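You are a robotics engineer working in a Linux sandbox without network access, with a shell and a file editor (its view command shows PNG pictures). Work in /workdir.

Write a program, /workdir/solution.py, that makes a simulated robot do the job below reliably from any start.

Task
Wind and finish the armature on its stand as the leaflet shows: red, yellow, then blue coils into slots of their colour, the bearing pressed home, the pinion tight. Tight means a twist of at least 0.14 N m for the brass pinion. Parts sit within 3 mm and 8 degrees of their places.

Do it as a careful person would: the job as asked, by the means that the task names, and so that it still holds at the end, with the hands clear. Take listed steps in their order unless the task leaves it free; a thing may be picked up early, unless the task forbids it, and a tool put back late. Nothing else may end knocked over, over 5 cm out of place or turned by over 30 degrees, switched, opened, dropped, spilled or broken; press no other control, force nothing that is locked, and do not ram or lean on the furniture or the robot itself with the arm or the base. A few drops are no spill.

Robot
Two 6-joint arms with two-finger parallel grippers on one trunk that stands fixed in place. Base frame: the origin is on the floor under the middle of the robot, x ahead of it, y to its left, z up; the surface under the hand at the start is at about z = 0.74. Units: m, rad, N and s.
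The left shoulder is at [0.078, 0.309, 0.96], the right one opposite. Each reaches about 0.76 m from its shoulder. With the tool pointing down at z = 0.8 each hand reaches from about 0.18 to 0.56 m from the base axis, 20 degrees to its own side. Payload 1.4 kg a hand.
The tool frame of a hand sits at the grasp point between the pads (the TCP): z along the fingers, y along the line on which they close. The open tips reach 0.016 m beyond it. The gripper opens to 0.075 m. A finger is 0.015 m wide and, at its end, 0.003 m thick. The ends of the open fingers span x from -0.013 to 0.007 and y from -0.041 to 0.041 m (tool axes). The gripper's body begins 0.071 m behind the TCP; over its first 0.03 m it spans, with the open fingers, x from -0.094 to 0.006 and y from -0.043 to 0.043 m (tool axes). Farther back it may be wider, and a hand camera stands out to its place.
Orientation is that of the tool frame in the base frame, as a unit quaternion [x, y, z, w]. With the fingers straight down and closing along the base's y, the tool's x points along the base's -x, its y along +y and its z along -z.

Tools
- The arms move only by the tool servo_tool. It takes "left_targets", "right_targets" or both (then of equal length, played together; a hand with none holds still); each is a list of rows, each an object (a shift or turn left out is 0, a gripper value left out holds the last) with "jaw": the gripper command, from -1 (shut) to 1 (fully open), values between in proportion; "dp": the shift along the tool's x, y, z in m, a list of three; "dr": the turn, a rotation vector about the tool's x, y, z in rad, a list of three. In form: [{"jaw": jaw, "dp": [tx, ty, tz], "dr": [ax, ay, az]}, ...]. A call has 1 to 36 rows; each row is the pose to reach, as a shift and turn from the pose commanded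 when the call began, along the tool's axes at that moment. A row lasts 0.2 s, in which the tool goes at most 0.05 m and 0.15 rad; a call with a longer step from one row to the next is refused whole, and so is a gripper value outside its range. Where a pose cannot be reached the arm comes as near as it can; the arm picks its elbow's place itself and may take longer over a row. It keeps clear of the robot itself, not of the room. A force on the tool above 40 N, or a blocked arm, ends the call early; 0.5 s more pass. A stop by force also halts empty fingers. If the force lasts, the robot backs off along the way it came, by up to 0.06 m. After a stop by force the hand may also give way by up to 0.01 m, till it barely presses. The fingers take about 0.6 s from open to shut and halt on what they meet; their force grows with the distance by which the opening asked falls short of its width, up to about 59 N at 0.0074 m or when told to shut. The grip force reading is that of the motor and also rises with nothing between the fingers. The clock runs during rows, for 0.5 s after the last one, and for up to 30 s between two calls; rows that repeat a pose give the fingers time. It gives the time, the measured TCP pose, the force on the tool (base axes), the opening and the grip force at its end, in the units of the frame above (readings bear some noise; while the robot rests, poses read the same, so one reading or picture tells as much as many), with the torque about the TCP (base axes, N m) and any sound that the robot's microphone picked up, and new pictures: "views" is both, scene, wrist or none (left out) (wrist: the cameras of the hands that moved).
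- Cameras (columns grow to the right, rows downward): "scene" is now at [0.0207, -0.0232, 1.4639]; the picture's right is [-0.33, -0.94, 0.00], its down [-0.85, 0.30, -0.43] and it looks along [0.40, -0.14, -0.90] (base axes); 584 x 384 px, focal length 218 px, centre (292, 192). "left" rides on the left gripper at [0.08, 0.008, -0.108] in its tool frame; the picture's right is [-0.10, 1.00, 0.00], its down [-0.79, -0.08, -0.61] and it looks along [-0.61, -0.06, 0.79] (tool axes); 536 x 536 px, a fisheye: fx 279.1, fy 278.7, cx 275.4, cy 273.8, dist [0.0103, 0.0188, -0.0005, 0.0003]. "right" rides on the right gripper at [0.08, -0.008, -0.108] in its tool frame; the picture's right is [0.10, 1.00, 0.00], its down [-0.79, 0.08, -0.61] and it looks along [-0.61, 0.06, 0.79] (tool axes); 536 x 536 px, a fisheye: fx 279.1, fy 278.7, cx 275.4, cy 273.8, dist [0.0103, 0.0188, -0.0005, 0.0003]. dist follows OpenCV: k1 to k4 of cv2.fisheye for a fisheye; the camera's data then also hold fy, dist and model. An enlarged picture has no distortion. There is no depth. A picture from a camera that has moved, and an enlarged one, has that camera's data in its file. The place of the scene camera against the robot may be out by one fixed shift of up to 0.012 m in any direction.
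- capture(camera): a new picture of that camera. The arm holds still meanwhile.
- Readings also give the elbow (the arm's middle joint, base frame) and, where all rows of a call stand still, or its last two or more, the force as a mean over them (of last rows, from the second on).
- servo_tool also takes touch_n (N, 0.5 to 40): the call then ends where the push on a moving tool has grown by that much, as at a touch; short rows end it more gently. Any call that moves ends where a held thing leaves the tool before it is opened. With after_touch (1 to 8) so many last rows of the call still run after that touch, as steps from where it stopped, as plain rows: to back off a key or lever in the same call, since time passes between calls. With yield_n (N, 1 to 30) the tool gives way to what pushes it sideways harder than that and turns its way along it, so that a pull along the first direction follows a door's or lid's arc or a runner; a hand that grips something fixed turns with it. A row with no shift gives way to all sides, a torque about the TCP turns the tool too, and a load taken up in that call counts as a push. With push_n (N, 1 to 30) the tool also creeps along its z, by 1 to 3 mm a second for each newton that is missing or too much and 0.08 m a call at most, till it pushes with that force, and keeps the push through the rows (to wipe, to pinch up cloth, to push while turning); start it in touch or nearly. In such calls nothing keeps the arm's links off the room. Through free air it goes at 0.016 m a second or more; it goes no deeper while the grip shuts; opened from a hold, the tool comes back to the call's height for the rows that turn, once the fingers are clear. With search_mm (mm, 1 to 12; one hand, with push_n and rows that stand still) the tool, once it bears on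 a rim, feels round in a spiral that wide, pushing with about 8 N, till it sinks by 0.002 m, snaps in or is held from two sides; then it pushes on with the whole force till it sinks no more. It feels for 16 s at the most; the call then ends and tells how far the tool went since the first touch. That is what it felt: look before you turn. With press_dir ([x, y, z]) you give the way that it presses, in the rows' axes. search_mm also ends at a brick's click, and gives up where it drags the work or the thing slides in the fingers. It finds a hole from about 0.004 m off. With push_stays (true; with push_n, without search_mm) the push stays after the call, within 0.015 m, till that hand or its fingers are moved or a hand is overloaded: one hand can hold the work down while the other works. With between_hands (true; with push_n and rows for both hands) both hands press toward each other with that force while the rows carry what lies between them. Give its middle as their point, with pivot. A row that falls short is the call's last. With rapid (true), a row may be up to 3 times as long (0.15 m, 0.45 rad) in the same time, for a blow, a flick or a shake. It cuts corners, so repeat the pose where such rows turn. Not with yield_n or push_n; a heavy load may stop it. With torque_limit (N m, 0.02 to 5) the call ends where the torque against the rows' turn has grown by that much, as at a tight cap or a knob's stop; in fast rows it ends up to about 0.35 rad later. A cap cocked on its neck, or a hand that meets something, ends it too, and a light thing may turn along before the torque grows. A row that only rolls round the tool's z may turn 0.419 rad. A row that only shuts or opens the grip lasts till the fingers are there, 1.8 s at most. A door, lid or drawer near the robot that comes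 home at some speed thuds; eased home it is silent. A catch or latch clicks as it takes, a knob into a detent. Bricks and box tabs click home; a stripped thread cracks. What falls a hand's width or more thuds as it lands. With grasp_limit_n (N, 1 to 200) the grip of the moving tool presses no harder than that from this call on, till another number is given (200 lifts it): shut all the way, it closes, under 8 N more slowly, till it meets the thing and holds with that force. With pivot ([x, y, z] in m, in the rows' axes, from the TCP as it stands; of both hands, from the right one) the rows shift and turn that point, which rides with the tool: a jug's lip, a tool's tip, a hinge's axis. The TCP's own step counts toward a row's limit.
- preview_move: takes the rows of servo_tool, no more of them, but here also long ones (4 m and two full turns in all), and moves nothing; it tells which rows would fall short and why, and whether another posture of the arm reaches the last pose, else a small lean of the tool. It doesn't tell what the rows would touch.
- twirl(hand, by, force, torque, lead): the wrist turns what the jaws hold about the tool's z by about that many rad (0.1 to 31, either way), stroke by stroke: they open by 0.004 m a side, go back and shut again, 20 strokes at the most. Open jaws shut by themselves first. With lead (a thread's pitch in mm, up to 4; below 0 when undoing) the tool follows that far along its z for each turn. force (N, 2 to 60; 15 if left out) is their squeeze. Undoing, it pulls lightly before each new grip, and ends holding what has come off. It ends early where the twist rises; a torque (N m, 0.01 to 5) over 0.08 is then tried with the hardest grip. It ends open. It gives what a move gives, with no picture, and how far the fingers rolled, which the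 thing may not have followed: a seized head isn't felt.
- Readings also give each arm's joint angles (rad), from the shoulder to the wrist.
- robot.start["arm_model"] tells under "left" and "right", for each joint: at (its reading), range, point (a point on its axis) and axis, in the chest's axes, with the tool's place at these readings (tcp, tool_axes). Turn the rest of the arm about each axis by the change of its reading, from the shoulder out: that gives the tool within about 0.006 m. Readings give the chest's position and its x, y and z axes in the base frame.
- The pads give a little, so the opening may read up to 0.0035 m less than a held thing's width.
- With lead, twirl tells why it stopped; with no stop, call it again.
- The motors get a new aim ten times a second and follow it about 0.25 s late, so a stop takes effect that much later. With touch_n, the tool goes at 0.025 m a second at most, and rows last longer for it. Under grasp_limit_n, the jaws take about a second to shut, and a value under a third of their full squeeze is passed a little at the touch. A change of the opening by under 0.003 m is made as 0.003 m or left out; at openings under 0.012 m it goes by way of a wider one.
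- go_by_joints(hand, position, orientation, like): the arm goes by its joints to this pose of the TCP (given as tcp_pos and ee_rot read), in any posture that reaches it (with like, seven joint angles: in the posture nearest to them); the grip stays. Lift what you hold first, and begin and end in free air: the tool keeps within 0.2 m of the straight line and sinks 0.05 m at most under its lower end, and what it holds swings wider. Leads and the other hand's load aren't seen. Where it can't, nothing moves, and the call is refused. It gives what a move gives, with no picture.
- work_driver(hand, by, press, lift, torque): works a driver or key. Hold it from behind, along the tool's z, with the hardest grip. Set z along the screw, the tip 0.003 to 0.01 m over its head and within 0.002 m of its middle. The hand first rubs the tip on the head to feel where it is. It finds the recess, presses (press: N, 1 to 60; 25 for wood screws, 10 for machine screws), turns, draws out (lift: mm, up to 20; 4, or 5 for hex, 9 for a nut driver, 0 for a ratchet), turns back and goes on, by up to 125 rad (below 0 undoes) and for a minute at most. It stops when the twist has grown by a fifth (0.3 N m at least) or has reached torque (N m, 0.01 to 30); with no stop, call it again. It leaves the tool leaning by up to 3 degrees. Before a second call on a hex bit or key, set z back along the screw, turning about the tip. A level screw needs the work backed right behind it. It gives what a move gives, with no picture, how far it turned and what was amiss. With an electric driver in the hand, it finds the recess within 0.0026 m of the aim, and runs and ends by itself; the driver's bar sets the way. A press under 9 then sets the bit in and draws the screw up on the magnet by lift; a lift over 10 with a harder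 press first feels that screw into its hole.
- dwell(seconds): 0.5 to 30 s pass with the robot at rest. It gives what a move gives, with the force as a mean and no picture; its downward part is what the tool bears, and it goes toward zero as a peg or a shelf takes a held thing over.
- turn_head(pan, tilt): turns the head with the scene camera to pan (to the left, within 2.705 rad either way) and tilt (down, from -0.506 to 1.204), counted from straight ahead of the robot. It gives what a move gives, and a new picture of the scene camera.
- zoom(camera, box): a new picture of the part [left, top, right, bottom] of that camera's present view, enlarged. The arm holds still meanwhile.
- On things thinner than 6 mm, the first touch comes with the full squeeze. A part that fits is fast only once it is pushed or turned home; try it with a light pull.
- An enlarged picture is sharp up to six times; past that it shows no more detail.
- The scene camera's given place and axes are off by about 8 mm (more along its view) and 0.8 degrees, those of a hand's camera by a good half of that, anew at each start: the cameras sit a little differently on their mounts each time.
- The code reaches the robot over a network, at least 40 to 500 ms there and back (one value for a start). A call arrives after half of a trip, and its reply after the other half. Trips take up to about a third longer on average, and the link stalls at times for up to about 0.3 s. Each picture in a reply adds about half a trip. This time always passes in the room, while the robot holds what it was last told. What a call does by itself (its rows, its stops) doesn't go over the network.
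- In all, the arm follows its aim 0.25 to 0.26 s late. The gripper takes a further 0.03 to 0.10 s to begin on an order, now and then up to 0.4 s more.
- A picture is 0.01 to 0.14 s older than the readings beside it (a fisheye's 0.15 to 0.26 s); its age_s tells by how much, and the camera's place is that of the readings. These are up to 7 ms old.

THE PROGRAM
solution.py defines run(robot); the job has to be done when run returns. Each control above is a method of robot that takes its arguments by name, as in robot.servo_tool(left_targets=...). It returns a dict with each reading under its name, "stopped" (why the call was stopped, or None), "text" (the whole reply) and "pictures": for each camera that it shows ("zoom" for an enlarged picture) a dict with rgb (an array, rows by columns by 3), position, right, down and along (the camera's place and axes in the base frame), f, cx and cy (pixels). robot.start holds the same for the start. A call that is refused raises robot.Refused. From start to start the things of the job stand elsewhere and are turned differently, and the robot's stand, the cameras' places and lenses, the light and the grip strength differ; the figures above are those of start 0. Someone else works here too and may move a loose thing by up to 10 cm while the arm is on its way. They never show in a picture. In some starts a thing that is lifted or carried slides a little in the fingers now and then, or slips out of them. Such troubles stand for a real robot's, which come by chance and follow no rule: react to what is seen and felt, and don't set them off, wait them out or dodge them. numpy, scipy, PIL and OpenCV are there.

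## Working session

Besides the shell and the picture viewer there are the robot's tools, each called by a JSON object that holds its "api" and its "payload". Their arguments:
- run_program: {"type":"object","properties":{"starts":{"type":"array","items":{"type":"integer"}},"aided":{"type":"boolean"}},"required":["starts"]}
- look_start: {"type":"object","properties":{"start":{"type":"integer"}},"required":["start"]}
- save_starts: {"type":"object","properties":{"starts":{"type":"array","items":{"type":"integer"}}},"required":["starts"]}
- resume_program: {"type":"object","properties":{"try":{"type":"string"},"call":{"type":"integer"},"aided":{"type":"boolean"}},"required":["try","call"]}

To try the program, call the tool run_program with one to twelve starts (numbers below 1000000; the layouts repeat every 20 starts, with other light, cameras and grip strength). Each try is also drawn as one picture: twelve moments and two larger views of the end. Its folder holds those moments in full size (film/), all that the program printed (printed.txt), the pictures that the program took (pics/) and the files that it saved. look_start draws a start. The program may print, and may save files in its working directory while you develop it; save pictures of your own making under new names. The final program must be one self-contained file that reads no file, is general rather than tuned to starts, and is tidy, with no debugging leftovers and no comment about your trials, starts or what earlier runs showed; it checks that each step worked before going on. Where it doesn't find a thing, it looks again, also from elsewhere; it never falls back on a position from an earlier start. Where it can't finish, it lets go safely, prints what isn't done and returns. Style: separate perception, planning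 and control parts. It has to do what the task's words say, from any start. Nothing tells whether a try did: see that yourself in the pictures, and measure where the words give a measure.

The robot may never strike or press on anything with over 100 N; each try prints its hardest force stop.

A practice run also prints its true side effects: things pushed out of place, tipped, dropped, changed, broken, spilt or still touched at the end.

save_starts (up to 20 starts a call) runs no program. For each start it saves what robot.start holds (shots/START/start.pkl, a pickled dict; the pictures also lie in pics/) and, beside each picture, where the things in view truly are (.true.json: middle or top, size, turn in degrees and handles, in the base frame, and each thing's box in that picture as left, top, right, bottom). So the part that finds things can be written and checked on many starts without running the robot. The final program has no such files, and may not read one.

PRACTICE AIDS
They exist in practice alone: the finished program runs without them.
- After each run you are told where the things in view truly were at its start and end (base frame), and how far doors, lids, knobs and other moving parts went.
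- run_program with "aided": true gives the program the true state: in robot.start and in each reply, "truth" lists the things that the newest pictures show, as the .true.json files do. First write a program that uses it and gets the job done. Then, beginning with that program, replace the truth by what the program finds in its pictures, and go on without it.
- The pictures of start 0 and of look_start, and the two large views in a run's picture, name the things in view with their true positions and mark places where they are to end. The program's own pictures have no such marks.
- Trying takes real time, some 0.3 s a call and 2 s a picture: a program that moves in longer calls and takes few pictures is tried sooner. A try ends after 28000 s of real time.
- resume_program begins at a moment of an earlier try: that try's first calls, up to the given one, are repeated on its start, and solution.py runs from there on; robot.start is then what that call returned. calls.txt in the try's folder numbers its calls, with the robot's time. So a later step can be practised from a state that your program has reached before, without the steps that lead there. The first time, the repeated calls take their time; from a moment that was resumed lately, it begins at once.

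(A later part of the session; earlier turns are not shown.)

```bash
cd /workdir && ls && wc -l src/*.py && cat build.sh && cat src/45_fallen.py src/58_righting.py
```

```text
__pycache__
build.sh
dev
mont.py
pics
runs
shots
solution.py
src
start0
view
    14 src/00_head.py
    91 src/10_geometry.py
   309 src/20_fit.py
   232 src/30_shapes.py
   130 src/40_find.py
    64 src/45_fallen.py
    71 src/50_kinematics.py
   101 src/55_plan.py
   192 src/57_grasps.py
    53 src/58_righting.py
   222 src/60_arm.py
   159 src/65_hand.py
    99 src/70_bench.py
   536 src/80_job.py
  2273 total
#!/bin/sh
# usage: build.sh [extra.py]   (with an extra file the dev harness and the "#dev" lines are included)
cd /workdir
if [ -n "$1" ]; then cat src/*.py dev/dbg.py "$@" > solution.py; else cat src/*.py | grep -v '#dev$' > solution.py; fi
python3 -m py_compile solution.py
# ======================================================================================
# Perception: things that have fallen and may lie any way up
# ======================================================================================

def fallen_coils(name, view):
    """Groups of poses in which a coil's wire lies on copper, one group for each patch of its sleeve's colour."""
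    top = COIL_HEIGHTS[name] - 3.4
    half = np.vstack([np.linspace((LEG, 0, 2), (LEG, 0, top - 6), 9), [(LEG - 2.5, 0, top - 1.5), (14, 2, top), (7, 4, top)]])
    wire = (np.vstack([half, half[::-1] * (-1, 1, 1)]) - (0, 4.4, top)) * MM
    turns = Rotation.from_euler("yxz", list(product(range(-30, 31, 15), range(0, 360, 15), range(0, 360, 6))), True).as_matrix()
    sleeves = COIL_COLOURS[name](view.hsv)
    mask = cv2.dilate((sleeves | is_wire(view.hsv)).astype(np.uint8), np.ones((3, 3), np.uint8)) * 2.0 - 1
    spokes = np.einsum("tij,pj->tpi", turns, wire)
    for middle, _, _, length in patches(view, sleeves, BENCH, 1 * MM):
        group = []
        for level in np.array([3, 14, 26, 40, 55]) * MM if 8 * MM < length < 36 * MM else ():
            sleeve = view.on_level(view.project(np.r_[middle, BENCH]), BENCH + level)
            pixels = np.clip(view.project(sleeve + spokes), 0, view.size - 1)
            on_wire = mask[pixels[..., 1].round().astype(int), pixels[..., 0].round().astype(int)]
            runs = np.linalg.norm(np.diff(pixels, axis=1), axis=-1) / view.pixels_per_metre(sleeve)
            scores = (runs * np.minimum(on_wire[:, 1:], on_wire[:, :-1])).sum(1) / (2 * (top + 12) * MM)
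            scores[level + spokes[..., 2].min(1) < -10 * MM] = 0
            for bow in (1, -1):
                best = (scores * (bow * turns[:, :, 1] @ (view.eye - sleeve) > 0)).argmax()
                if scores[best] > 0.3:
                    group.append(pose(sleeve, turns[best]) @ pose(np.array([0, -4.4, -top]) * MM))
        if group:
            yield group


def tumbled_pinion(eye):
    """The pinion's rims, seen from any side."""
    outline = Outline(eye)
    outline.silhouette(rings((7.2, 0), (7.7, 0.5), (7.7, 4.4)), any_edge, 30)
    outline.hide(12.7, 4.5, 17.5)
    outline.silhouette(rings((13.0, 4.41), (13.0, 17.56)), EDGE_OF[is_brass], 60)
    outline.hide(7.4, 0.2, 4.2)
    if abs(unit(eye)[2]) > 0.45:
        outline.circle(*((4.36, 17.56) if eye[2] > 0 else (4.8, 0)), any_edge, count=40)
    return outline


def fallen_pinions(view):
    """Groups of poses, one for each patch of brass: standing on either end, or lying in any direction."""
    attitudes = [(0, 0, 8.8), (0, 180, 8.8), *((heading, 90, 12.7) for heading in range(0, 360, 15))]
    for middle, _, width, length in patches(view, is_brass(view.hsv), BENCH, 2 * MM):
        if width > 12 * MM and length < 50 * MM:
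            yield [upright(view.on_level(view.project(np.r_[middle, BENCH]), BENCH + level * MM), heading * DEG)
                   @ pose(ORIGIN, rotation(lean * DEG * X)) @ pose(-8.8 * MM * Z) for heading, lean, level in attitudes]


Part = namedtuple("Part", "name shape guesses leeway middle width height rest spins")
FALLEN_PINION = Part("pinion", tumbled_pinion, fallen_pinions, spread(10, 4, 0.2), 8.8 * MM * Z, 25.6 * MM, 17.6 * MM, 13 * MM, 6)
FALLEN_COILS = {name: Part(f"{name} coil", partial(coil_shape, name, 0), partial(fallen_coils, name), spread(10, 10, 10),
                           max(height - 28, 25) * MM * Z, 50.4 * MM, height * MM, 4 * MM, 1) for name, height in COIL_HEIGHTS.items()}


def best_fit(view, part, guesses):
    """The best of the fits that start from these rough poses."""
    starts = sorted((slide_onto(view, part.shape, guess, 3 * MM) for guess in guesses), key=lambda match: -match[1])
    rough = [fit_shape([view], part.shape, start, part.leeway, 4 * MM).pose for start, _ in starts[:8]]
    return max((fit_shape([view], part.shape, start, part.leeway, 1.5 * MM) for start in rough), key=lambda fit: fit.share)


# ======================================================================================
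# Planning: how a fallen part is stood up again
# ======================================================================================

def part_opening(part):
    return part.width + 15 * MM


def leaning(part, point, leans):
    """Poses with a part's middle at this point, in every heading, leant about its x by so many degrees."""
    return [upright(point, heading * DEG) @ pose(ORIGIN, rotation(lean * DEG * X)) @ pose(-part.middle)
            for heading in range(0, 360, 30) for lean in leans]


def low_rating(hand, tool, opening):
    """The rating of a pose in which the fingertips may touch what is under them, but nothing else may."""
    if tool[2, 2] > -0.55 or abs(tool[2, 1]) > 0.6:
        return -np.inf
    points = hand_points(opening, hand.mount)
    body = apply(tool, points[points[:, 2] < -0.05])
    room = min(hand.obstacles.clearance(body), body[:, 2].min() - BENCH)
    if room < 3 * MM:
        return -np.inf
    return rating(hand, lifted(tool, 0.008, 0.05), opening) - max(16 - room / MM, 0) - 30 * abs(tool[2, 1]) - 5 * (1 + tool[2, 2])


def plan_righting(hands, part, frame, goals, spot):
    """The next move toward one of the goals: straight there, or to lie at a spot in a better direction.

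    Returns the hand, the part's pose as it is gripped, the grasp, the pose to end in, and its index if it is a goal.
    """
    grasps = [hand_at(part.middle, side * np.pi / 2, tilt * DEG) for side in (1, -1) for tilt in range(-176, 180, 4)]
    starts = [frame @ upright(ORIGIN, spin * np.pi / part.spins) for spin in range(part.spins)]
    rests = leaning(part, spot + part.rest * Z, (90, -90))

    def ratings(frames, wanted):
        return np.array([[[low_rating(hand, frame @ grasp, part_opening(part)) if wanted[i, j] else -np.inf
                           for j, grasp in enumerate(grasps)] for i, hand in enumerate(hands)] for frame in frames])

    anything = np.ones((len(hands), len(grasps)), bool)
    picks, puts = ratings(starts, anything), ratings(goals, anything)
    scores = picks.max(0) + puts
    if scores.max() < -30:
        stops = ratings(rests, np.maximum(picks.max(0), puts.max(0)) > -40)
        onward = (stops + puts.max(0)).max((1, 2), initial=-45, keepdims=True)
        scores = np.vstack([scores, picks.max(0) + stops + onward - 5])
    if scores.max() < -110:
        raise Unfinished(f"no hand can pick up the fallen {part.name}")
    end, i, j = np.unravel_index(scores.argmax(), scores.shape)
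    log("--- right", part.name, hands[i].side, "grasp", (j % 89) * 4 - 176, "end", end, len(goals), "%.1f" % scores.max())  #dev
    return hands[i], starts[picks[:, i, j].argmax()], grasps[j], [*goals, *rests][end], end if end < len(goals) else None
```

```bash
cd /workdir && cat src/80_job.py
```

```text
# ======================================================================================
# The job: what the hands' cameras see of the work
# ======================================================================================

def seen(name, view, shape, guess, leeway, reach, least=0.4):
    """The pose of a thing near its guess; after a poor match it is sought farther aside, nearer and deeper."""
    fit, sight = locate(view, shape, guess, leeway, reach), unit(guess[:3, 3] - view.eye)
    for depth in (0, -0.01, 0.01):
        if fit.share < least + 0.15:
            other = locate(view, shape, shifted(guess, depth * sight), leeway, reach + 0.014)
            fit = other if other.share > fit.share + 0.1 else fit
    if fit.share < least:
        raise Mishap(f"the {name} is not seen where it should be")
    return fit.pose


def levelled(frame, height):
    """The frame set upright about the point at this height on its axis."""
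    return upright(apply(frame, height * Z) - height * Z, heading_of(frame))


def cover(ring, height):
    """The cylinder, in millimetres, that a ring at this height hides."""
    return ring.radius / MM, height / MM, (height + ring.height) / MM


def see_held(hand, name, view, shape, headings=(0,)):
    """Learns how a thing lies in the fingers, in which it may have slid, or tipped about the pads."""
    pads, best = pose(apply(hand.tool, 0.7 * TIP)), None
    for tip in np.array([0, 8, -8, 16, -16, 24, -24]) * DEG:
        guess = nudged(pads, np.r_[ORIGIN, tip * hand.tool[:3, 1]]) @ inverse(pads) @ hand.held
        starts = [slide_onto(view, shape, guess @ upright(ORIGIN, turn), 0.008 if tip else 0.004) for turn in headings]
        fit = locate(view, shape, max(starts, key=lambda match: match[1])[0], spread(3, 4, 3), 0.002)
        best = fit if best is None or fit.share > best.share else best
        if best.share > 0.55:
            break
    log("  in hand %.2f" % best.share, show(difference(best.pose, hand.held)))  #dev
    if best.share < 0.25:
        raise Mishap(f"the {name} is not seen in the fingers")
    hand.grasp = inverse(best.pose) @ hand.tool


# ======================================================================================
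# The job: its steps
# ======================================================================================

class Job:
    def __init__(self, robot):
        self.bench = Bench(robot)
        self.hands = self.left, self.right = [Hand(robot, side, self.bench.obstacles) for side in ("left", "right")]
        self.loose, self.mouths = [CORE, *RINGS], {name: coil_mouths(name) for name in COIL_COLOURS}
        self.taken, self.fitted = {}, []

    def steps(self):
        return ([("looking over the bench", self.prepare), ("the core in its stand", self.mount_core)]
                + [(f"the {name} coils", partial(self.wind, name)) for name in COIL_COLOURS]
                + [(f"the {ring.name}", partial(self.fit_ring, ring)) for ring in RINGS])

    def persist(self, step):
        """Does a step; after a mishap it lets go, looks over the bench and takes the step up anew."""
        for _ in range(6):
            try:
                return step()
            except Mishap as mishap:
                print("trying again:", mishap)
                self.stand_clear()
                self.look_again()
        raise Unfinished("it went amiss too often")

    def stand_clear(self):
        for hand in self.hands:
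            hand.withdraw()

    def use(self, hand):
        for other in self.hands:
            if other is not hand:
                other.park()
        return hand

    def look_again(self):
        bench = self.bench
        for thing in self.loose:
            bench.forget(thing.name)
        bench.survey(self.loose)
        if any(self.mouths.values()) and not bench.survey([RACK]):
            bench.survey_coils()

    def sweep(self, near):
        """Brings a hand's camera over one tile of the bench after another, the nearest to this point first."""
        for tile in sorted(SEARCH_TILES, key=lambda tile: norm(tile - near)):
            hand = self.left if tile[1] > 0 else self.right
            with suppress(Unfinished):
                self.use(hand).go(vantage(hand.kinematics, tile), hand.OPEN)
                yield hand, tile

    def find(self, thing):
        """Where a thing stands; what the head does not see is sought with the hands' cameras."""
        bench = self.bench
        if thing.name not in bench.places:
            self.stand_clear()
            if bench.survey([thing]) and all(bench.survey([thing], hand.look, [tile[:2]], 0.13) for hand, tile in self.sweep(0.5 * X)):
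                raise Unfinished(f"the {thing.name} is nowhere to be seen")
        return bench.places[thing.name]

    def find_fallen(self, part, near):
        for hand, tile in self.sweep(near):
            for rough in part.guesses(hand.look(tile, 0.13)):
                close = hand.look(apply(rough[0], part.middle), 0.065)
                for fit in (best_fit(close, part, guesses) for guesses in part.guesses(close)):
                    log("  fallen?", "%.2f" % fit.share, mm(apply(fit.pose, part.middle)), fit.pose[:3, 2], fit.pose[:3, 0])  #dev
                    if fit.share > 0.45 and not self.bench.is_racked(apply(fit.pose, part.middle)):
                        return fit.pose
        raise Unfinished(f"the fallen {part.name} is nowhere to be seen")

    def fetch(self, part, frame, goals):
        """Takes up a fallen part; returns the hand, the pose that it is to bring it to, and its index among the goals."""
        hand, frame, grasp, end, index = plan_righting(self.hands, part, frame, goals, self.bench.free_spot())
        self.use(hand).go(shifted(frame @ grasp, 0.05 * Z), part_opening(part))
        for height in (0.02, 0):
            view = hand.look(apply(frame, part.middle), 0.05)
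            frame = seen(part.name, view, part.shape, frame, part.leeway / 2, 0.01, 0.3)
            log("  fallen at", mm(apply(frame, part.middle)), frame[:3, 2], frame[:3, 0])  #dev
            hand.slide(shifted(frame @ grasp, height * Z))
        rep(hand, frame @ grasp, "  at fallen")  #dev
        hand.dip(apply(hand.tool, TIP), (hand.tool - frame @ grasp)[2, 3] + 4 * MM)
        hand.grip(part.name, part.width, 25)
        rep(hand, frame @ grasp, "  gripped")  #dev
        hand.lift(inverse(frame) @ hand.tool, rings((part.width / 2, 0), (part.width / 2, part.height), count=2), 0.06)
        return hand, end, index

    def lay_down(self, hand, part, place):
        hand.set_down(place)
        rep(hand, place @ hand.grasp, "  laid")  #dev
        hand.release(part_opening(part))
        hand.rise(0.05)

    def rack_fallen(self, name):
        """Finds a coil that has fallen and stands it in the rack again."""
        part, place = FALLEN_COILS[name], self.bench.places["rack"]
        stations = list(product(self.bench.free_places(), (1, -1)))
        goals = [place @ in_rack(*station) for station in stations]
        for _ in range(4):
            hand, place, index = self.fetch(part, self.find_fallen(part, place[:3, 3]), goals)
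            if index is not None:
                self.rack_coil(hand, name, *stations[index])
                self.stand_clear()
                return self.bench.survey_coils()
            self.lay_down(hand, part, place)
        raise Mishap(f"the fallen {part.name} does not come upright")

    def stand_up(self, ring, part):
        """Finds a ring that has fallen and, if it has tumbled, stands it on the bench again."""
        goals, place = leaning(part, self.bench.free_spot() + part.middle, (-15, 0, 15)), self.taken[ring]
        self.bench.forget(ring.name)
        for _ in range(4):
            frame = self.find_fallen(part, place[:3, 3])
            if lean_of(frame) < 20 * DEG:
                return self.bench.note(ring, levelled(frame, part.middle[2]))
            hand, place, _ = self.fetch(part, frame, goals)
            self.lay_down(hand, part, place)
        raise Mishap(f"the fallen {part.name} does not come upright")

    def prepare(self):
        bench = self.bench
        for hand in self.hands:
            hand.park()
        bench.turn_head()
        bench.note_leaflet()
        bench.survey((STAND, RACK, CORE))
        for thing in (STAND, RACK, CORE):
            self.find(thing)
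        bench.survey_coils()
        bench.survey(RINGS)
        bench.forget("unseen")
        for hand, landmarks in ((self.left, (STAND, RACK)), (self.right, (STAND, CORE))):
            self.calibrate(self.use(hand), landmarks)

    def calibrate(self, hand, landmarks):
        """Brings a hand's readings into line with what the head has seen; a poor sight is taken anew from aside."""
        for thing, reach in zip(landmarks, (0.04, 0.015)):
            known = self.find(thing)
            for turn in (0, 25, -25):
                heading = hand.kinematics.bearing(known[:3, 3]) + turn * DEG
                tip = np.r_[known[:2, 3], 0.90 if thing is CORE else 0.84] - 0.05 * radial(heading)
                hand.go(nearest_pose(hand.kinematics, hand_at(tip, heading, 20 * DEG)))
                if not hand.fingers_seen:
                    hand.find_fingers()
                view = hand.look(known[:3, 3], thing.radius + reach + (0.075 if thing is RACK else 0.012))
                fit = locate_landmark(view, thing.shape, known, reach)
                log("  calibrate", hand.side, thing.name, "%.2f" % fit.share, show(difference(fit.pose, known)))  #dev
                if fit.share > 0.55 and hand.fingers_seen:
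                    hand.calibrate(fit.pose, known)
                    break
            else:
                raise Mishap(f"the {hand.side} camera does not see both its fingers and the {thing.name}")

    def mount_core(self):
        bench, core, stand = self.bench, self.find(CORE), self.find(STAND)
        hand, grasp, way_round = plan_core(self.hands, core, shifted(stand, SEAT * Z))
        log("--- core", hand.side, round(facing(core @ grasp) / DEG), round(facing(stand @ way_round @ grasp) / DEG))  #dev
        self.use(hand).go(shifted(core @ grasp, 0.045 * Z), hand.OPEN)
        for height in (0.02, 0):
            core = seen("core", hand.look(core[:3, 3] - 0.01 * Z, 0.042), core_shape, core, spread(8, 1.5, 2), 0.008)
            hand.slide(shifted(core @ grasp, height * Z))
        hand.grip("core", 60 * MM, 40)
        bench.forget("core")
        hand.lift(grasp, CORE_POINTS, 0.06, CORE_WEIGHT)
        hand.go(shifted(stand @ way_round @ grasp, (SEAT + 0.055) * Z))

        def sight(hidden):
            nonlocal stand
            stand = seen("stand", hand.look(stand[:3, 3] + 0.03 * Z, 0.1), stand_shape, stand, spread(8, 1.5, 2), 0.012)
            see_held(hand, "core", hand.look(hand.tool[:3, 3], 0.042), core_shape)
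            log("  core over stand", show(difference(inverse(stand @ way_round) @ hand.held, pose(SEAT * Z))))  #dev
            return shifted(levelled(stand, 0.03) @ way_round @ hand.grasp, (SEAT + SOCKET_DEPTH) * Z)

        hand.insert("core", sight, CORE_END, 0.055 - SOCKET_DEPTH, 0.016, 1.3 * MM)
        hand.slide(shifted(sight(0.016), -(SOCKET_DEPTH + 0.004) * Z), learn=0)
        if (sight(SOCKET_DEPTH) - hand.tool)[2, 3] < SOCKET_DEPTH - 8 * MM:
            raise Mishap("the core does not go down in its stand")
        hand.release(hand.OPEN)
        seat = shifted(stand, SEAT * Z) @ way_round
        core = seen("core", hand.look(hand.tool[:3, 3], 0.042), core_shape, seat, spread(5, 2, 2), 0.008)
        off = difference(core, seat)
        log("  core seated", show(off))  #dev
        if off[2] > 1.5 * MM or norm(off[3:5]) > 2 * DEG or abs(off[5]) > 6 * DEG:
            raise Mishap("the core does not sit in its stand")
        bench.note(CORE, shifted(bench.places["stand"], SEAT * Z))
        self.loose.remove(CORE)
        hand.rise(0.03)

    def wind(self, name):
        mouths = self.mouths[name]
        lacking = lambda: len(mouths) - sum(coil[0] == name for coil in self.bench.coils.values())
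        if lacking() > 0:
            hand = self.hover(0.045)
            mouths[:] = [mouth for mouth in mouths if not self.coil_is_home(hand, name, self.bench.places["core"], mouth)]
        for _ in range(lacking()):
            self.rack_fallen(name)
        if lacking() > 0:
            raise Mishap(f"a {name} coil is missing from the rack")
        while mouths:
            for carry in plan_winding(self.hands, self.bench, name, mouths):
                log("---", name, carry.place, carry.into, carry.hand.side, round(180 - lean_of(carry.grasp) / DEG), "%.1f" % carry.score)  #dev
                hand = self.use(carry.hand)
                self.take_coil(hand, carry.place, carry.grasp)
                if isinstance(carry.into, int):
                    self.insert_coil(hand, name, mouths[carry.into])
                    del mouths[carry.into]
                else:
                    self.rack_coil(hand, name, *carry.into)
                hand.rise(0.03)

    def hover(self, height):
        """Brings a hand to where it sees the armature, its fingertips at this height over the slots."""
        core = self.bench.places["core"][:3, 3]
        hand = min(self.hands, key=lambda hand: norm(hand.kinematics.points[0] - core))
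        bearing = hand.kinematics.bearing(core)
        self.use(hand).go(nearest_pose(hand.kinematics, hand_at(core + height * Z, bearing, 15 * DEG)), hand.OPEN)
        return hand

    def take_coil(self, hand, place, grasp):
        name, bow = self.bench.coils[place]
        coil, middle = self.bench.places["rack"] @ in_rack(place, bow), COIL_HEIGHTS[name] * MM - 0.015
        hand.go(shifted(coil @ grasp, 0.035 * Z), COIL_OPENING)
        see = lambda reach: seen("coil", hand.look(apply(coil, middle * Z), 0.045), racked_coil(name), coil, spread(8, 3, 3), reach)
        coil = see(0.012)
        hand.slide(shifted(coil @ grasp, 0.012 * Z))
        with suppress(Mishap):  # from this low, taller coils may hide it
            coil = see(0.004)
        hand.slide(coil @ grasp)
        rep(hand, coil @ grasp, "  at coil")  #dev
        hand.line_up(lambda: coil @ grasp, lambda: TIP, 2.5 * MM)
        hand.grip("coil", COIL_WIDTH, 20)
        self.bench.forget(place)
        hand.lift(grasp, coil_points(name), 0.03, put_back=partial(self.rack_coil, hand, name, place, bow))

    def enter_coil(self, hand, name, shape, target, mouth, depth, tolerance):
        """Lowers the held coil's legs into the holes at this pose of a target; returns the target's pose."""
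        def sight(hidden):
            nonlocal target
            low, high = apply(target @ mouth, -0.015 * Z), apply(hand.held, COIL_HEIGHTS[name] * MM * Z)
            view = hand.look((low + high) / 2, 0.028 + 0.32 * norm(high - low))
            target = seen("coil's place", view, shape, target, spread(8, 1.5, 2), 0.008, 0.33)
            see_held(hand, "coil", view, partial(coil_shape, name, hidden / MM))
            log("  coil in mouth", show(difference(inverse(target @ mouth) @ hand.held, np.eye(4))))  #dev
            return target @ mouth @ hand.grasp

        hand.go(target @ mouth @ COIL_HOVER @ hand.grasp)
        hand.insert(f"{name} coil", sight, ORIGIN, COIL_HOVER[2, 3], depth, tolerance)
        hand.release(COIL_OPENING)
        return target

    def insert_coil(self, hand, name, mouth):
        core = self.enter_coil(hand, name, wound_core(name), self.bench.places["core"], mouth, COIL_ENTRY, 1.0 * MM)
        self.bench.obstacles.post("coils", core[:3, 3], (25, (SEAT - COIL_DEPTH) / MM + COIL_HEIGHTS[name]))
        if not self.coil_is_home(hand, name, core, mouth):
            raise Mishap(f"the {name} coil is not down in its slots")

    def coil_is_home(self, hand, name, core, mouth):
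        view = hand.look(core[:3, 3] + 0.005 * Z, 0.042)
        core = seen("core", view, wound_core(name), core, spread(6, 1, 1), 0.008)
        coil = locate(view, partial(coil_shape, name, COIL_DEPTH / MM), core @ mouth @ pose(-COIL_DEPTH * Z), spread((1, 1, 8), 2, 2), 0.006)
        off = difference(inverse(core @ mouth) @ coil.pose, pose(-COIL_DEPTH * Z))
        log("  coil seated %.2f" % coil.share, show(off))  #dev
        return coil.share > 0.24 and off[2] < 3.5 * MM and norm(off[:2]) < 4 * MM

    def rack_coil(self, hand, name, place, bow):
        shape = partial(rack_shape, self.bench.free_places())
        self.enter_coil(hand, name, shape, self.bench.places["rack"], rack_mouth(place, bow), 12 * MM, 1.2 * MM)
        self.bench.note_coil(place, name, bow)

    def fit_ring(self, ring):
        core, height = self.bench.places["core"], None
        if ring in self.taken:
            hand = self.hover(0.085)
            core, height = self.seek_on_shaft(hand, core, ring)
            if height is None and ring is PINION:
                self.stand_up(ring, FALLEN_PINION)
        if height is None:
            hand, tilt, on_bench, at_shaft = plan_ring(self.hands, ring, self.find(ring), core)
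            log("---", ring.name, hand.side, round(tilt / DEG), round(on_bench / DEG), round(at_shaft / DEG))  #dev
            self.take_ring(self.use(hand), ring, tilt, on_bench)
            hand.go(over(core, 0.082, hand.grasp, at_shaft))
            core, height = self.lower_ring(hand, ring, core, np.inf)
        self.bench.forget(ring.name)
        for _ in range(4):
            if height > RING_RESTS[ring]:
                self.grip_on_shaft(hand, core, ring, height)
                core, height = self.lower_ring(hand, ring, core, height + 2.5 * MM)
        if height > RING_RESTS[ring]:
            raise Mishap(f"the {ring.name} has not gone down the shaft")
        if ring is BEARING:
            self.press_home(hand, core, ring, height)
        if ring is PINION:
            hand = self.screw_tight(hand, core, ring, height)
        if ring is not BAND:
            self.straighten(hand, core, ring)
        self.loose.remove(ring)
        self.fitted.append(cover(ring, RING_SEATS[ring]))
        hand.rise(0.04)

    def take_ring(self, hand, ring, tilt, heading):
        frame, opening = self.bench.places[ring.name], ring_opening(ring)
        tool = lambda height: hand_at(frame[:3, 3] + (RING_GRIPS[ring] + height) * Z, heading, tilt)
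        hand.go(tool(0.035), opening)
        for height, reach in ((0.012, 0.016), (0, 0.005)):
            view = hand.look(frame[:3, 3] + ring.height / 2 * Z, ring.radius * 1.1 + reach)
            frame = seen(ring.name, view, ring.shape, ring.best_heading(view, frame, reach)[0], spread(6, 1, 5), 0.002)
            log("  ring at", mm(frame[:3, 3]), "%.1f" % (lean_of(frame) / DEG))  #dev
            hand.settle(tool(height), 1.2 * MM + height)
        rep(hand, tool(0), "  at ring")  #dev
        middle = apply(inverse(hand.tool), frame[:3, 3]) * (1, 0, 1)
        grasp = inverse(upright(apply(hand.tool, middle), heading_of(frame))) @ hand.tool
        hand.grip(ring.name, 2 * ring.radius, ring_squeeze(ring))
        self.bench.forget(ring.name)
        self.taken[ring] = frame
        hand.lift(grasp, ring_points(ring), 0.03)
        see_held(hand, ring.name, hand.look(hand.held[:3, 3], max(0.024, 1.2 * ring.radius)), ring.shape, ring.headings)

    def see_armature(self, hand, core, ring, height=None):
        """The armature's pose and a close picture of the ring at this height on it, or else in the fingers."""
        near = hand.held[:3, 3] if height is None else apply(core, (height + ring.height / 2) * Z)
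        wide, close = hand.look(apply(core, 0.025 * Z), 0.055), hand.look(near, max(0.024, 1.25 * ring.radius))
        if height is None:
            see_held(hand, ring.name, close, ring.shape, ring.headings)
            height = (inverse(core) @ hand.held)[2, 3]
        shape = partial(armature_shape, self.fitted + [cover(ring, height)])
        rough = seen("armature", wide, shape, core, spread(6, 0.5, 2), 0.008, 0.3)
        return fit_shape([wide, close], shape, core, spread(6, 0.5, 2), 0.7 * MM, rough).pose, close

    def match_on_shaft(self, hand, core, ring, height):
        """How well a ring is seen on the shaft round about this height, the armature's pose and the ring's height."""
        core, close = self.see_armature(hand, core, ring, height)
        shape, guess = partial(on_shaft, ring.shape), core @ pose(height * Z)
        starts = [slide_onto(close, shape, guess @ upright(rise * Z, turn), 0.002)
                  for rise in np.arange(-6, 11, 2) * MM for turn in ring.headings]
        fit = locate(close, shape, max(starts, key=lambda match: match[1])[0], spread(3, 0.5, 5), 0.002)
        log("  on shaft %.2f" % fit.share, mm((inverse(core) @ fit.pose)[:3, 3]), "core", show(difference(core, self.bench.places["core"])))  #dev
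        return fit.share, core, (inverse(core) @ fit.pose)[2, 3]

    def see_on_shaft(self, hand, core, ring, height):
        share, core, height = self.match_on_shaft(hand, core, ring, height)
        if share < 0.3:
            raise Mishap(f"the {ring.name} is not seen on the shaft")
        return core, height

    def seek_on_shaft(self, hand, core, ring):
        """The armature's pose and a ring's height on it, wherever it may have come to rest; None if it is not on."""
        best = 0.3, core, None
        for height in (RING_RESTS[ring] - 2 * MM, *(entry - 4 * MM for entry, _ in RING_GATES[ring][::-1])):
            if best[0] < 0.45:
                best = max(best, self.match_on_shaft(hand, core, ring, height), key=lambda match: match[0])
        if best[2] is not None:
            top = (SEAT + best[2] + ring.height) / MM
            self.bench.obstacles.post(f"fitted {ring.name}", self.bench.places["core"][:3, 3], (ring.radius / MM, top))
        return best[1:]

    def grip_on_shaft(self, hand, core, ring, height):
        frame = core @ pose(height * Z)
        hand.settle(pose(apply(frame, RING_GRIPS[ring] * Z) - hand.tool[:3, :3] @ TIP, hand.tool[:3, :3]), 1.2 * MM)
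        hand.grip(ring.name, 2 * ring.radius, 15)
        hand.grasp, hand.load = inverse(frame) @ hand.tool, ring_points(ring)

    def lower_ring(self, hand, ring, core, below):
        """Brings the held ring down, lining it up above each place below this height where the shaft widens.

        Lets go, and returns the armature's pose and the ring's height on it.
        """
        core, passed = self.see_armature(hand, core, ring)[0], True
        for entry, tolerance in RING_GATES[ring]:
            if passed and entry < below:
                hand.slide(over(core, entry + 4.5 * MM, hand.grasp, facing(hand.tool)))
                core, passed = self.pass_gate(hand, ring, core, entry, tolerance, 8 if entry == TOP else 3)
                if entry == TOP and not passed:
                    raise Mishap(f"the {ring.name} does not go over the shaft")
                hand.put_back = None
        if passed:
            hand.slide(over(core, RING_DROPS[ring], hand.grasp, facing(hand.tool)), learn=0)
        hand.release(ring_opening(ring))
        core, height = self.seek_on_shaft(hand, core, ring)
        if height is None:
            raise Mishap(f"the {ring.name} is not seen on the shaft")
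        return core, height

    def pass_gate(self, hand, ring, core, entry, tolerance, tries):
        """Eases the held ring down past this height; where it catches, it tries a little to each side."""
        for attempt in range(tries):
            if attempt:
                hand.dip(hand.held[:3, 3], -5 * MM)
            offset = 0.35 * MM * np.sqrt(max(attempt - 1, 0)) * radial(facing(hand.tool) + 2.4 * (attempt - 2))
            core, gap = self.aim_ring(hand, ring, core, entry, offset, tolerance)
            for _ in range(2):
                if gap > -1.5 * MM:
                    hand.dip(hand.held[:3, 3], gap + 3.5 * MM)
                    core, _ = self.see_armature(hand, core, ring)
                    gap = (inverse(core) @ hand.held)[2, 3] - entry
                    log("  dipped", mm((inverse(core) @ hand.held)[:3, 3]), "gap %.1f" % (gap / MM), "lean", np.degrees(core[:2, 2]))  #dev
            if gap < -1.5 * MM:
                return core, True
        return core, False

    def aim_ring(self, hand, ring, core, entry, offset, tolerance):
        """Holds the ring where a dip of the arm lands it on the axis; returns the armature's pose and the gap."""
        for attempt in range(10):
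            core, _ = self.see_armature(hand, core, ring)
            bottom, on_core = hand.held[:3, 3], inverse(core) @ hand.held
            gap = on_core[2, 3] - entry
            landing = hand.kinematics.forward(hand.dipped(bottom, gap)) @ inverse(hand.grasp)
            miss = apply(core, entry * Z) + offset - landing[:3, 3]
            log("  on core", mm(on_core[:3, 3]), "tip %.1f" % (lean_of(on_core) / DEG), "gap %.1f miss" % (gap / MM), mm(miss), "lean", np.degrees(core[:2, 2]))  #dev
            if gap < -1.5 * MM:
                return core, gap
            if lean_of(on_core) > 3 * DEG or norm(miss[:2]) > 4 * MM or not 1 * MM < gap < 8 * MM:
                hand.slide(over(core, entry + 4.5 * MM, hand.grasp, facing(hand.tool)))
            elif norm(miss[:2]) > tolerance * max(1, attempt / 2.5):
                hand.trim(bottom, miss, tolerance)
            else:
                return core, gap
        raise Mishap(f"the {ring.name} does not come to rest over the shaft")

    def straighten(self, hand, core, ring):
        """Sets the armature upright, by a ring on its shaft, if it has come to lean in its socket."""
        for _ in range(4):
            core, height = self.see_on_shaft(hand, core, ring, RING_SEATS[ring])
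            if lean_of(core) < 1.5 * DEG:
                return
            self.grip_on_shaft(hand, core, ring, height)
            tip = apply(hand.tool, TIP)
            hand.trim(tip, (SOCKET_FLOOR - tip[2]) * core[:3, 2] * (1, 1, 0), 0.6 * MM)
            hand.release(ring_opening(ring))
        raise Mishap("the armature leans in its stand")

    def press_home(self, hand, core, ring, height):
        """Presses a ring down with the fingertips' corners, one at each side of the shaft."""
        for force in (24, 28, 32, 35):
            axes, top = hand_axes(facing(hand.tool), 10 * DEG), apply(core, (height + ring.height) * Z)
            goal = pose(top + 3.5 * MM * Z - axes @ CORNER, axes)
            hand.set_jaw(ring_opening(ring), 3)
            hand.settle(goal, 1.5 * MM)
            hand.line_up(lambda: goal, lambda: CORNER, 0.8 * MM)
            hand.set_jaw(12.5 * MM, 3)
            corner = apply(hand.tool, CORNER)
            hand.dip(corner, corner[2] - top[2] + 3 * MM)
            snapped = hand.push(force)
            log("  pushed", force, mm(apply(hand.tool, CORNER) - top), hand.force)  #dev
            hand.dip(corner, -6 * MM)
            hand.set_jaw(ring_opening(ring), 3)
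            core, height = self.see_on_shaft(hand, core, ring, height)
            if height < RING_SEATS[ring] + (1.2 if snapped else 0.6 if force > 30 else 0) * MM:
                return
        raise Mishap(f"the {ring.name} does not go home")

    def screw_tight(self, hand, core, ring, height):
        """Runs a ring down its thread under a light grip, then turns it under a hard one till it is tight."""
        tip = lambda: apply(core, (height + 7 * MM) * Z)
        turner, first, last = plan_strokes(self.hands, tip())
        if turner is not hand:
            hand.rise(0.04)
            hand = self.use(turner)
            hand.go(hand_at(tip() + 0.025 * Z, (first + last) / 2, SCREW_TILT), SCREW_OPENING)
            core, height = self.see_on_shaft(hand, core, ring, height)
        hand.settle(hand_at(tip(), facing(hand.tool), SCREW_TILT), 1.5 * MM)
        before = np.inf
        for _ in range(int(12 * np.pi / (first - last))):
            hand.swing(apply(hand.tool, TIP), first - facing(hand.tool))
            core, height = self.see_on_shaft(hand, core, ring, height)
            goal = hand_at(tip(), first, SCREW_TILT)
            log("  tip off", mm(apply(hand.tool, TIP) - tip()))  #dev
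            hand.line_up(lambda: goal, lambda: TIP, 1.5 * MM, 2.5 * MM)
            if height < RING_SEATS[ring] + (1.2 if height > before - 0.1 * MM else 0.3) * MM:
                hand.grip(ring.name, 2 * ring.radius, 55)
                tight = hand.twist(apply(hand.tool, TIP), last - first, TIGHT)
            else:
                hand.grip(ring.name, 2 * ring.radius, 10)
                hand.swing(apply(hand.tool, TIP), last - first)
                tight = False
            hand.release(SCREW_OPENING)
            if tight:
                return hand
            before = height
        raise Mishap(f"the {ring.name} does not come tight")


def run(robot):
    job = Job(robot)
    steps = job.steps()
    try:
        while steps:
            job.persist(steps[0][1])
            steps.pop(0)
    except Exception as reason:
        log(traceback.format_exc()[-1500:])  #dev
        print(f"stopped, since {reason}; not done: {', '.join(name for name, _ in steps)}")
    with suppress(Unfinished, robot.Refused):
        job.stand_clear()
```

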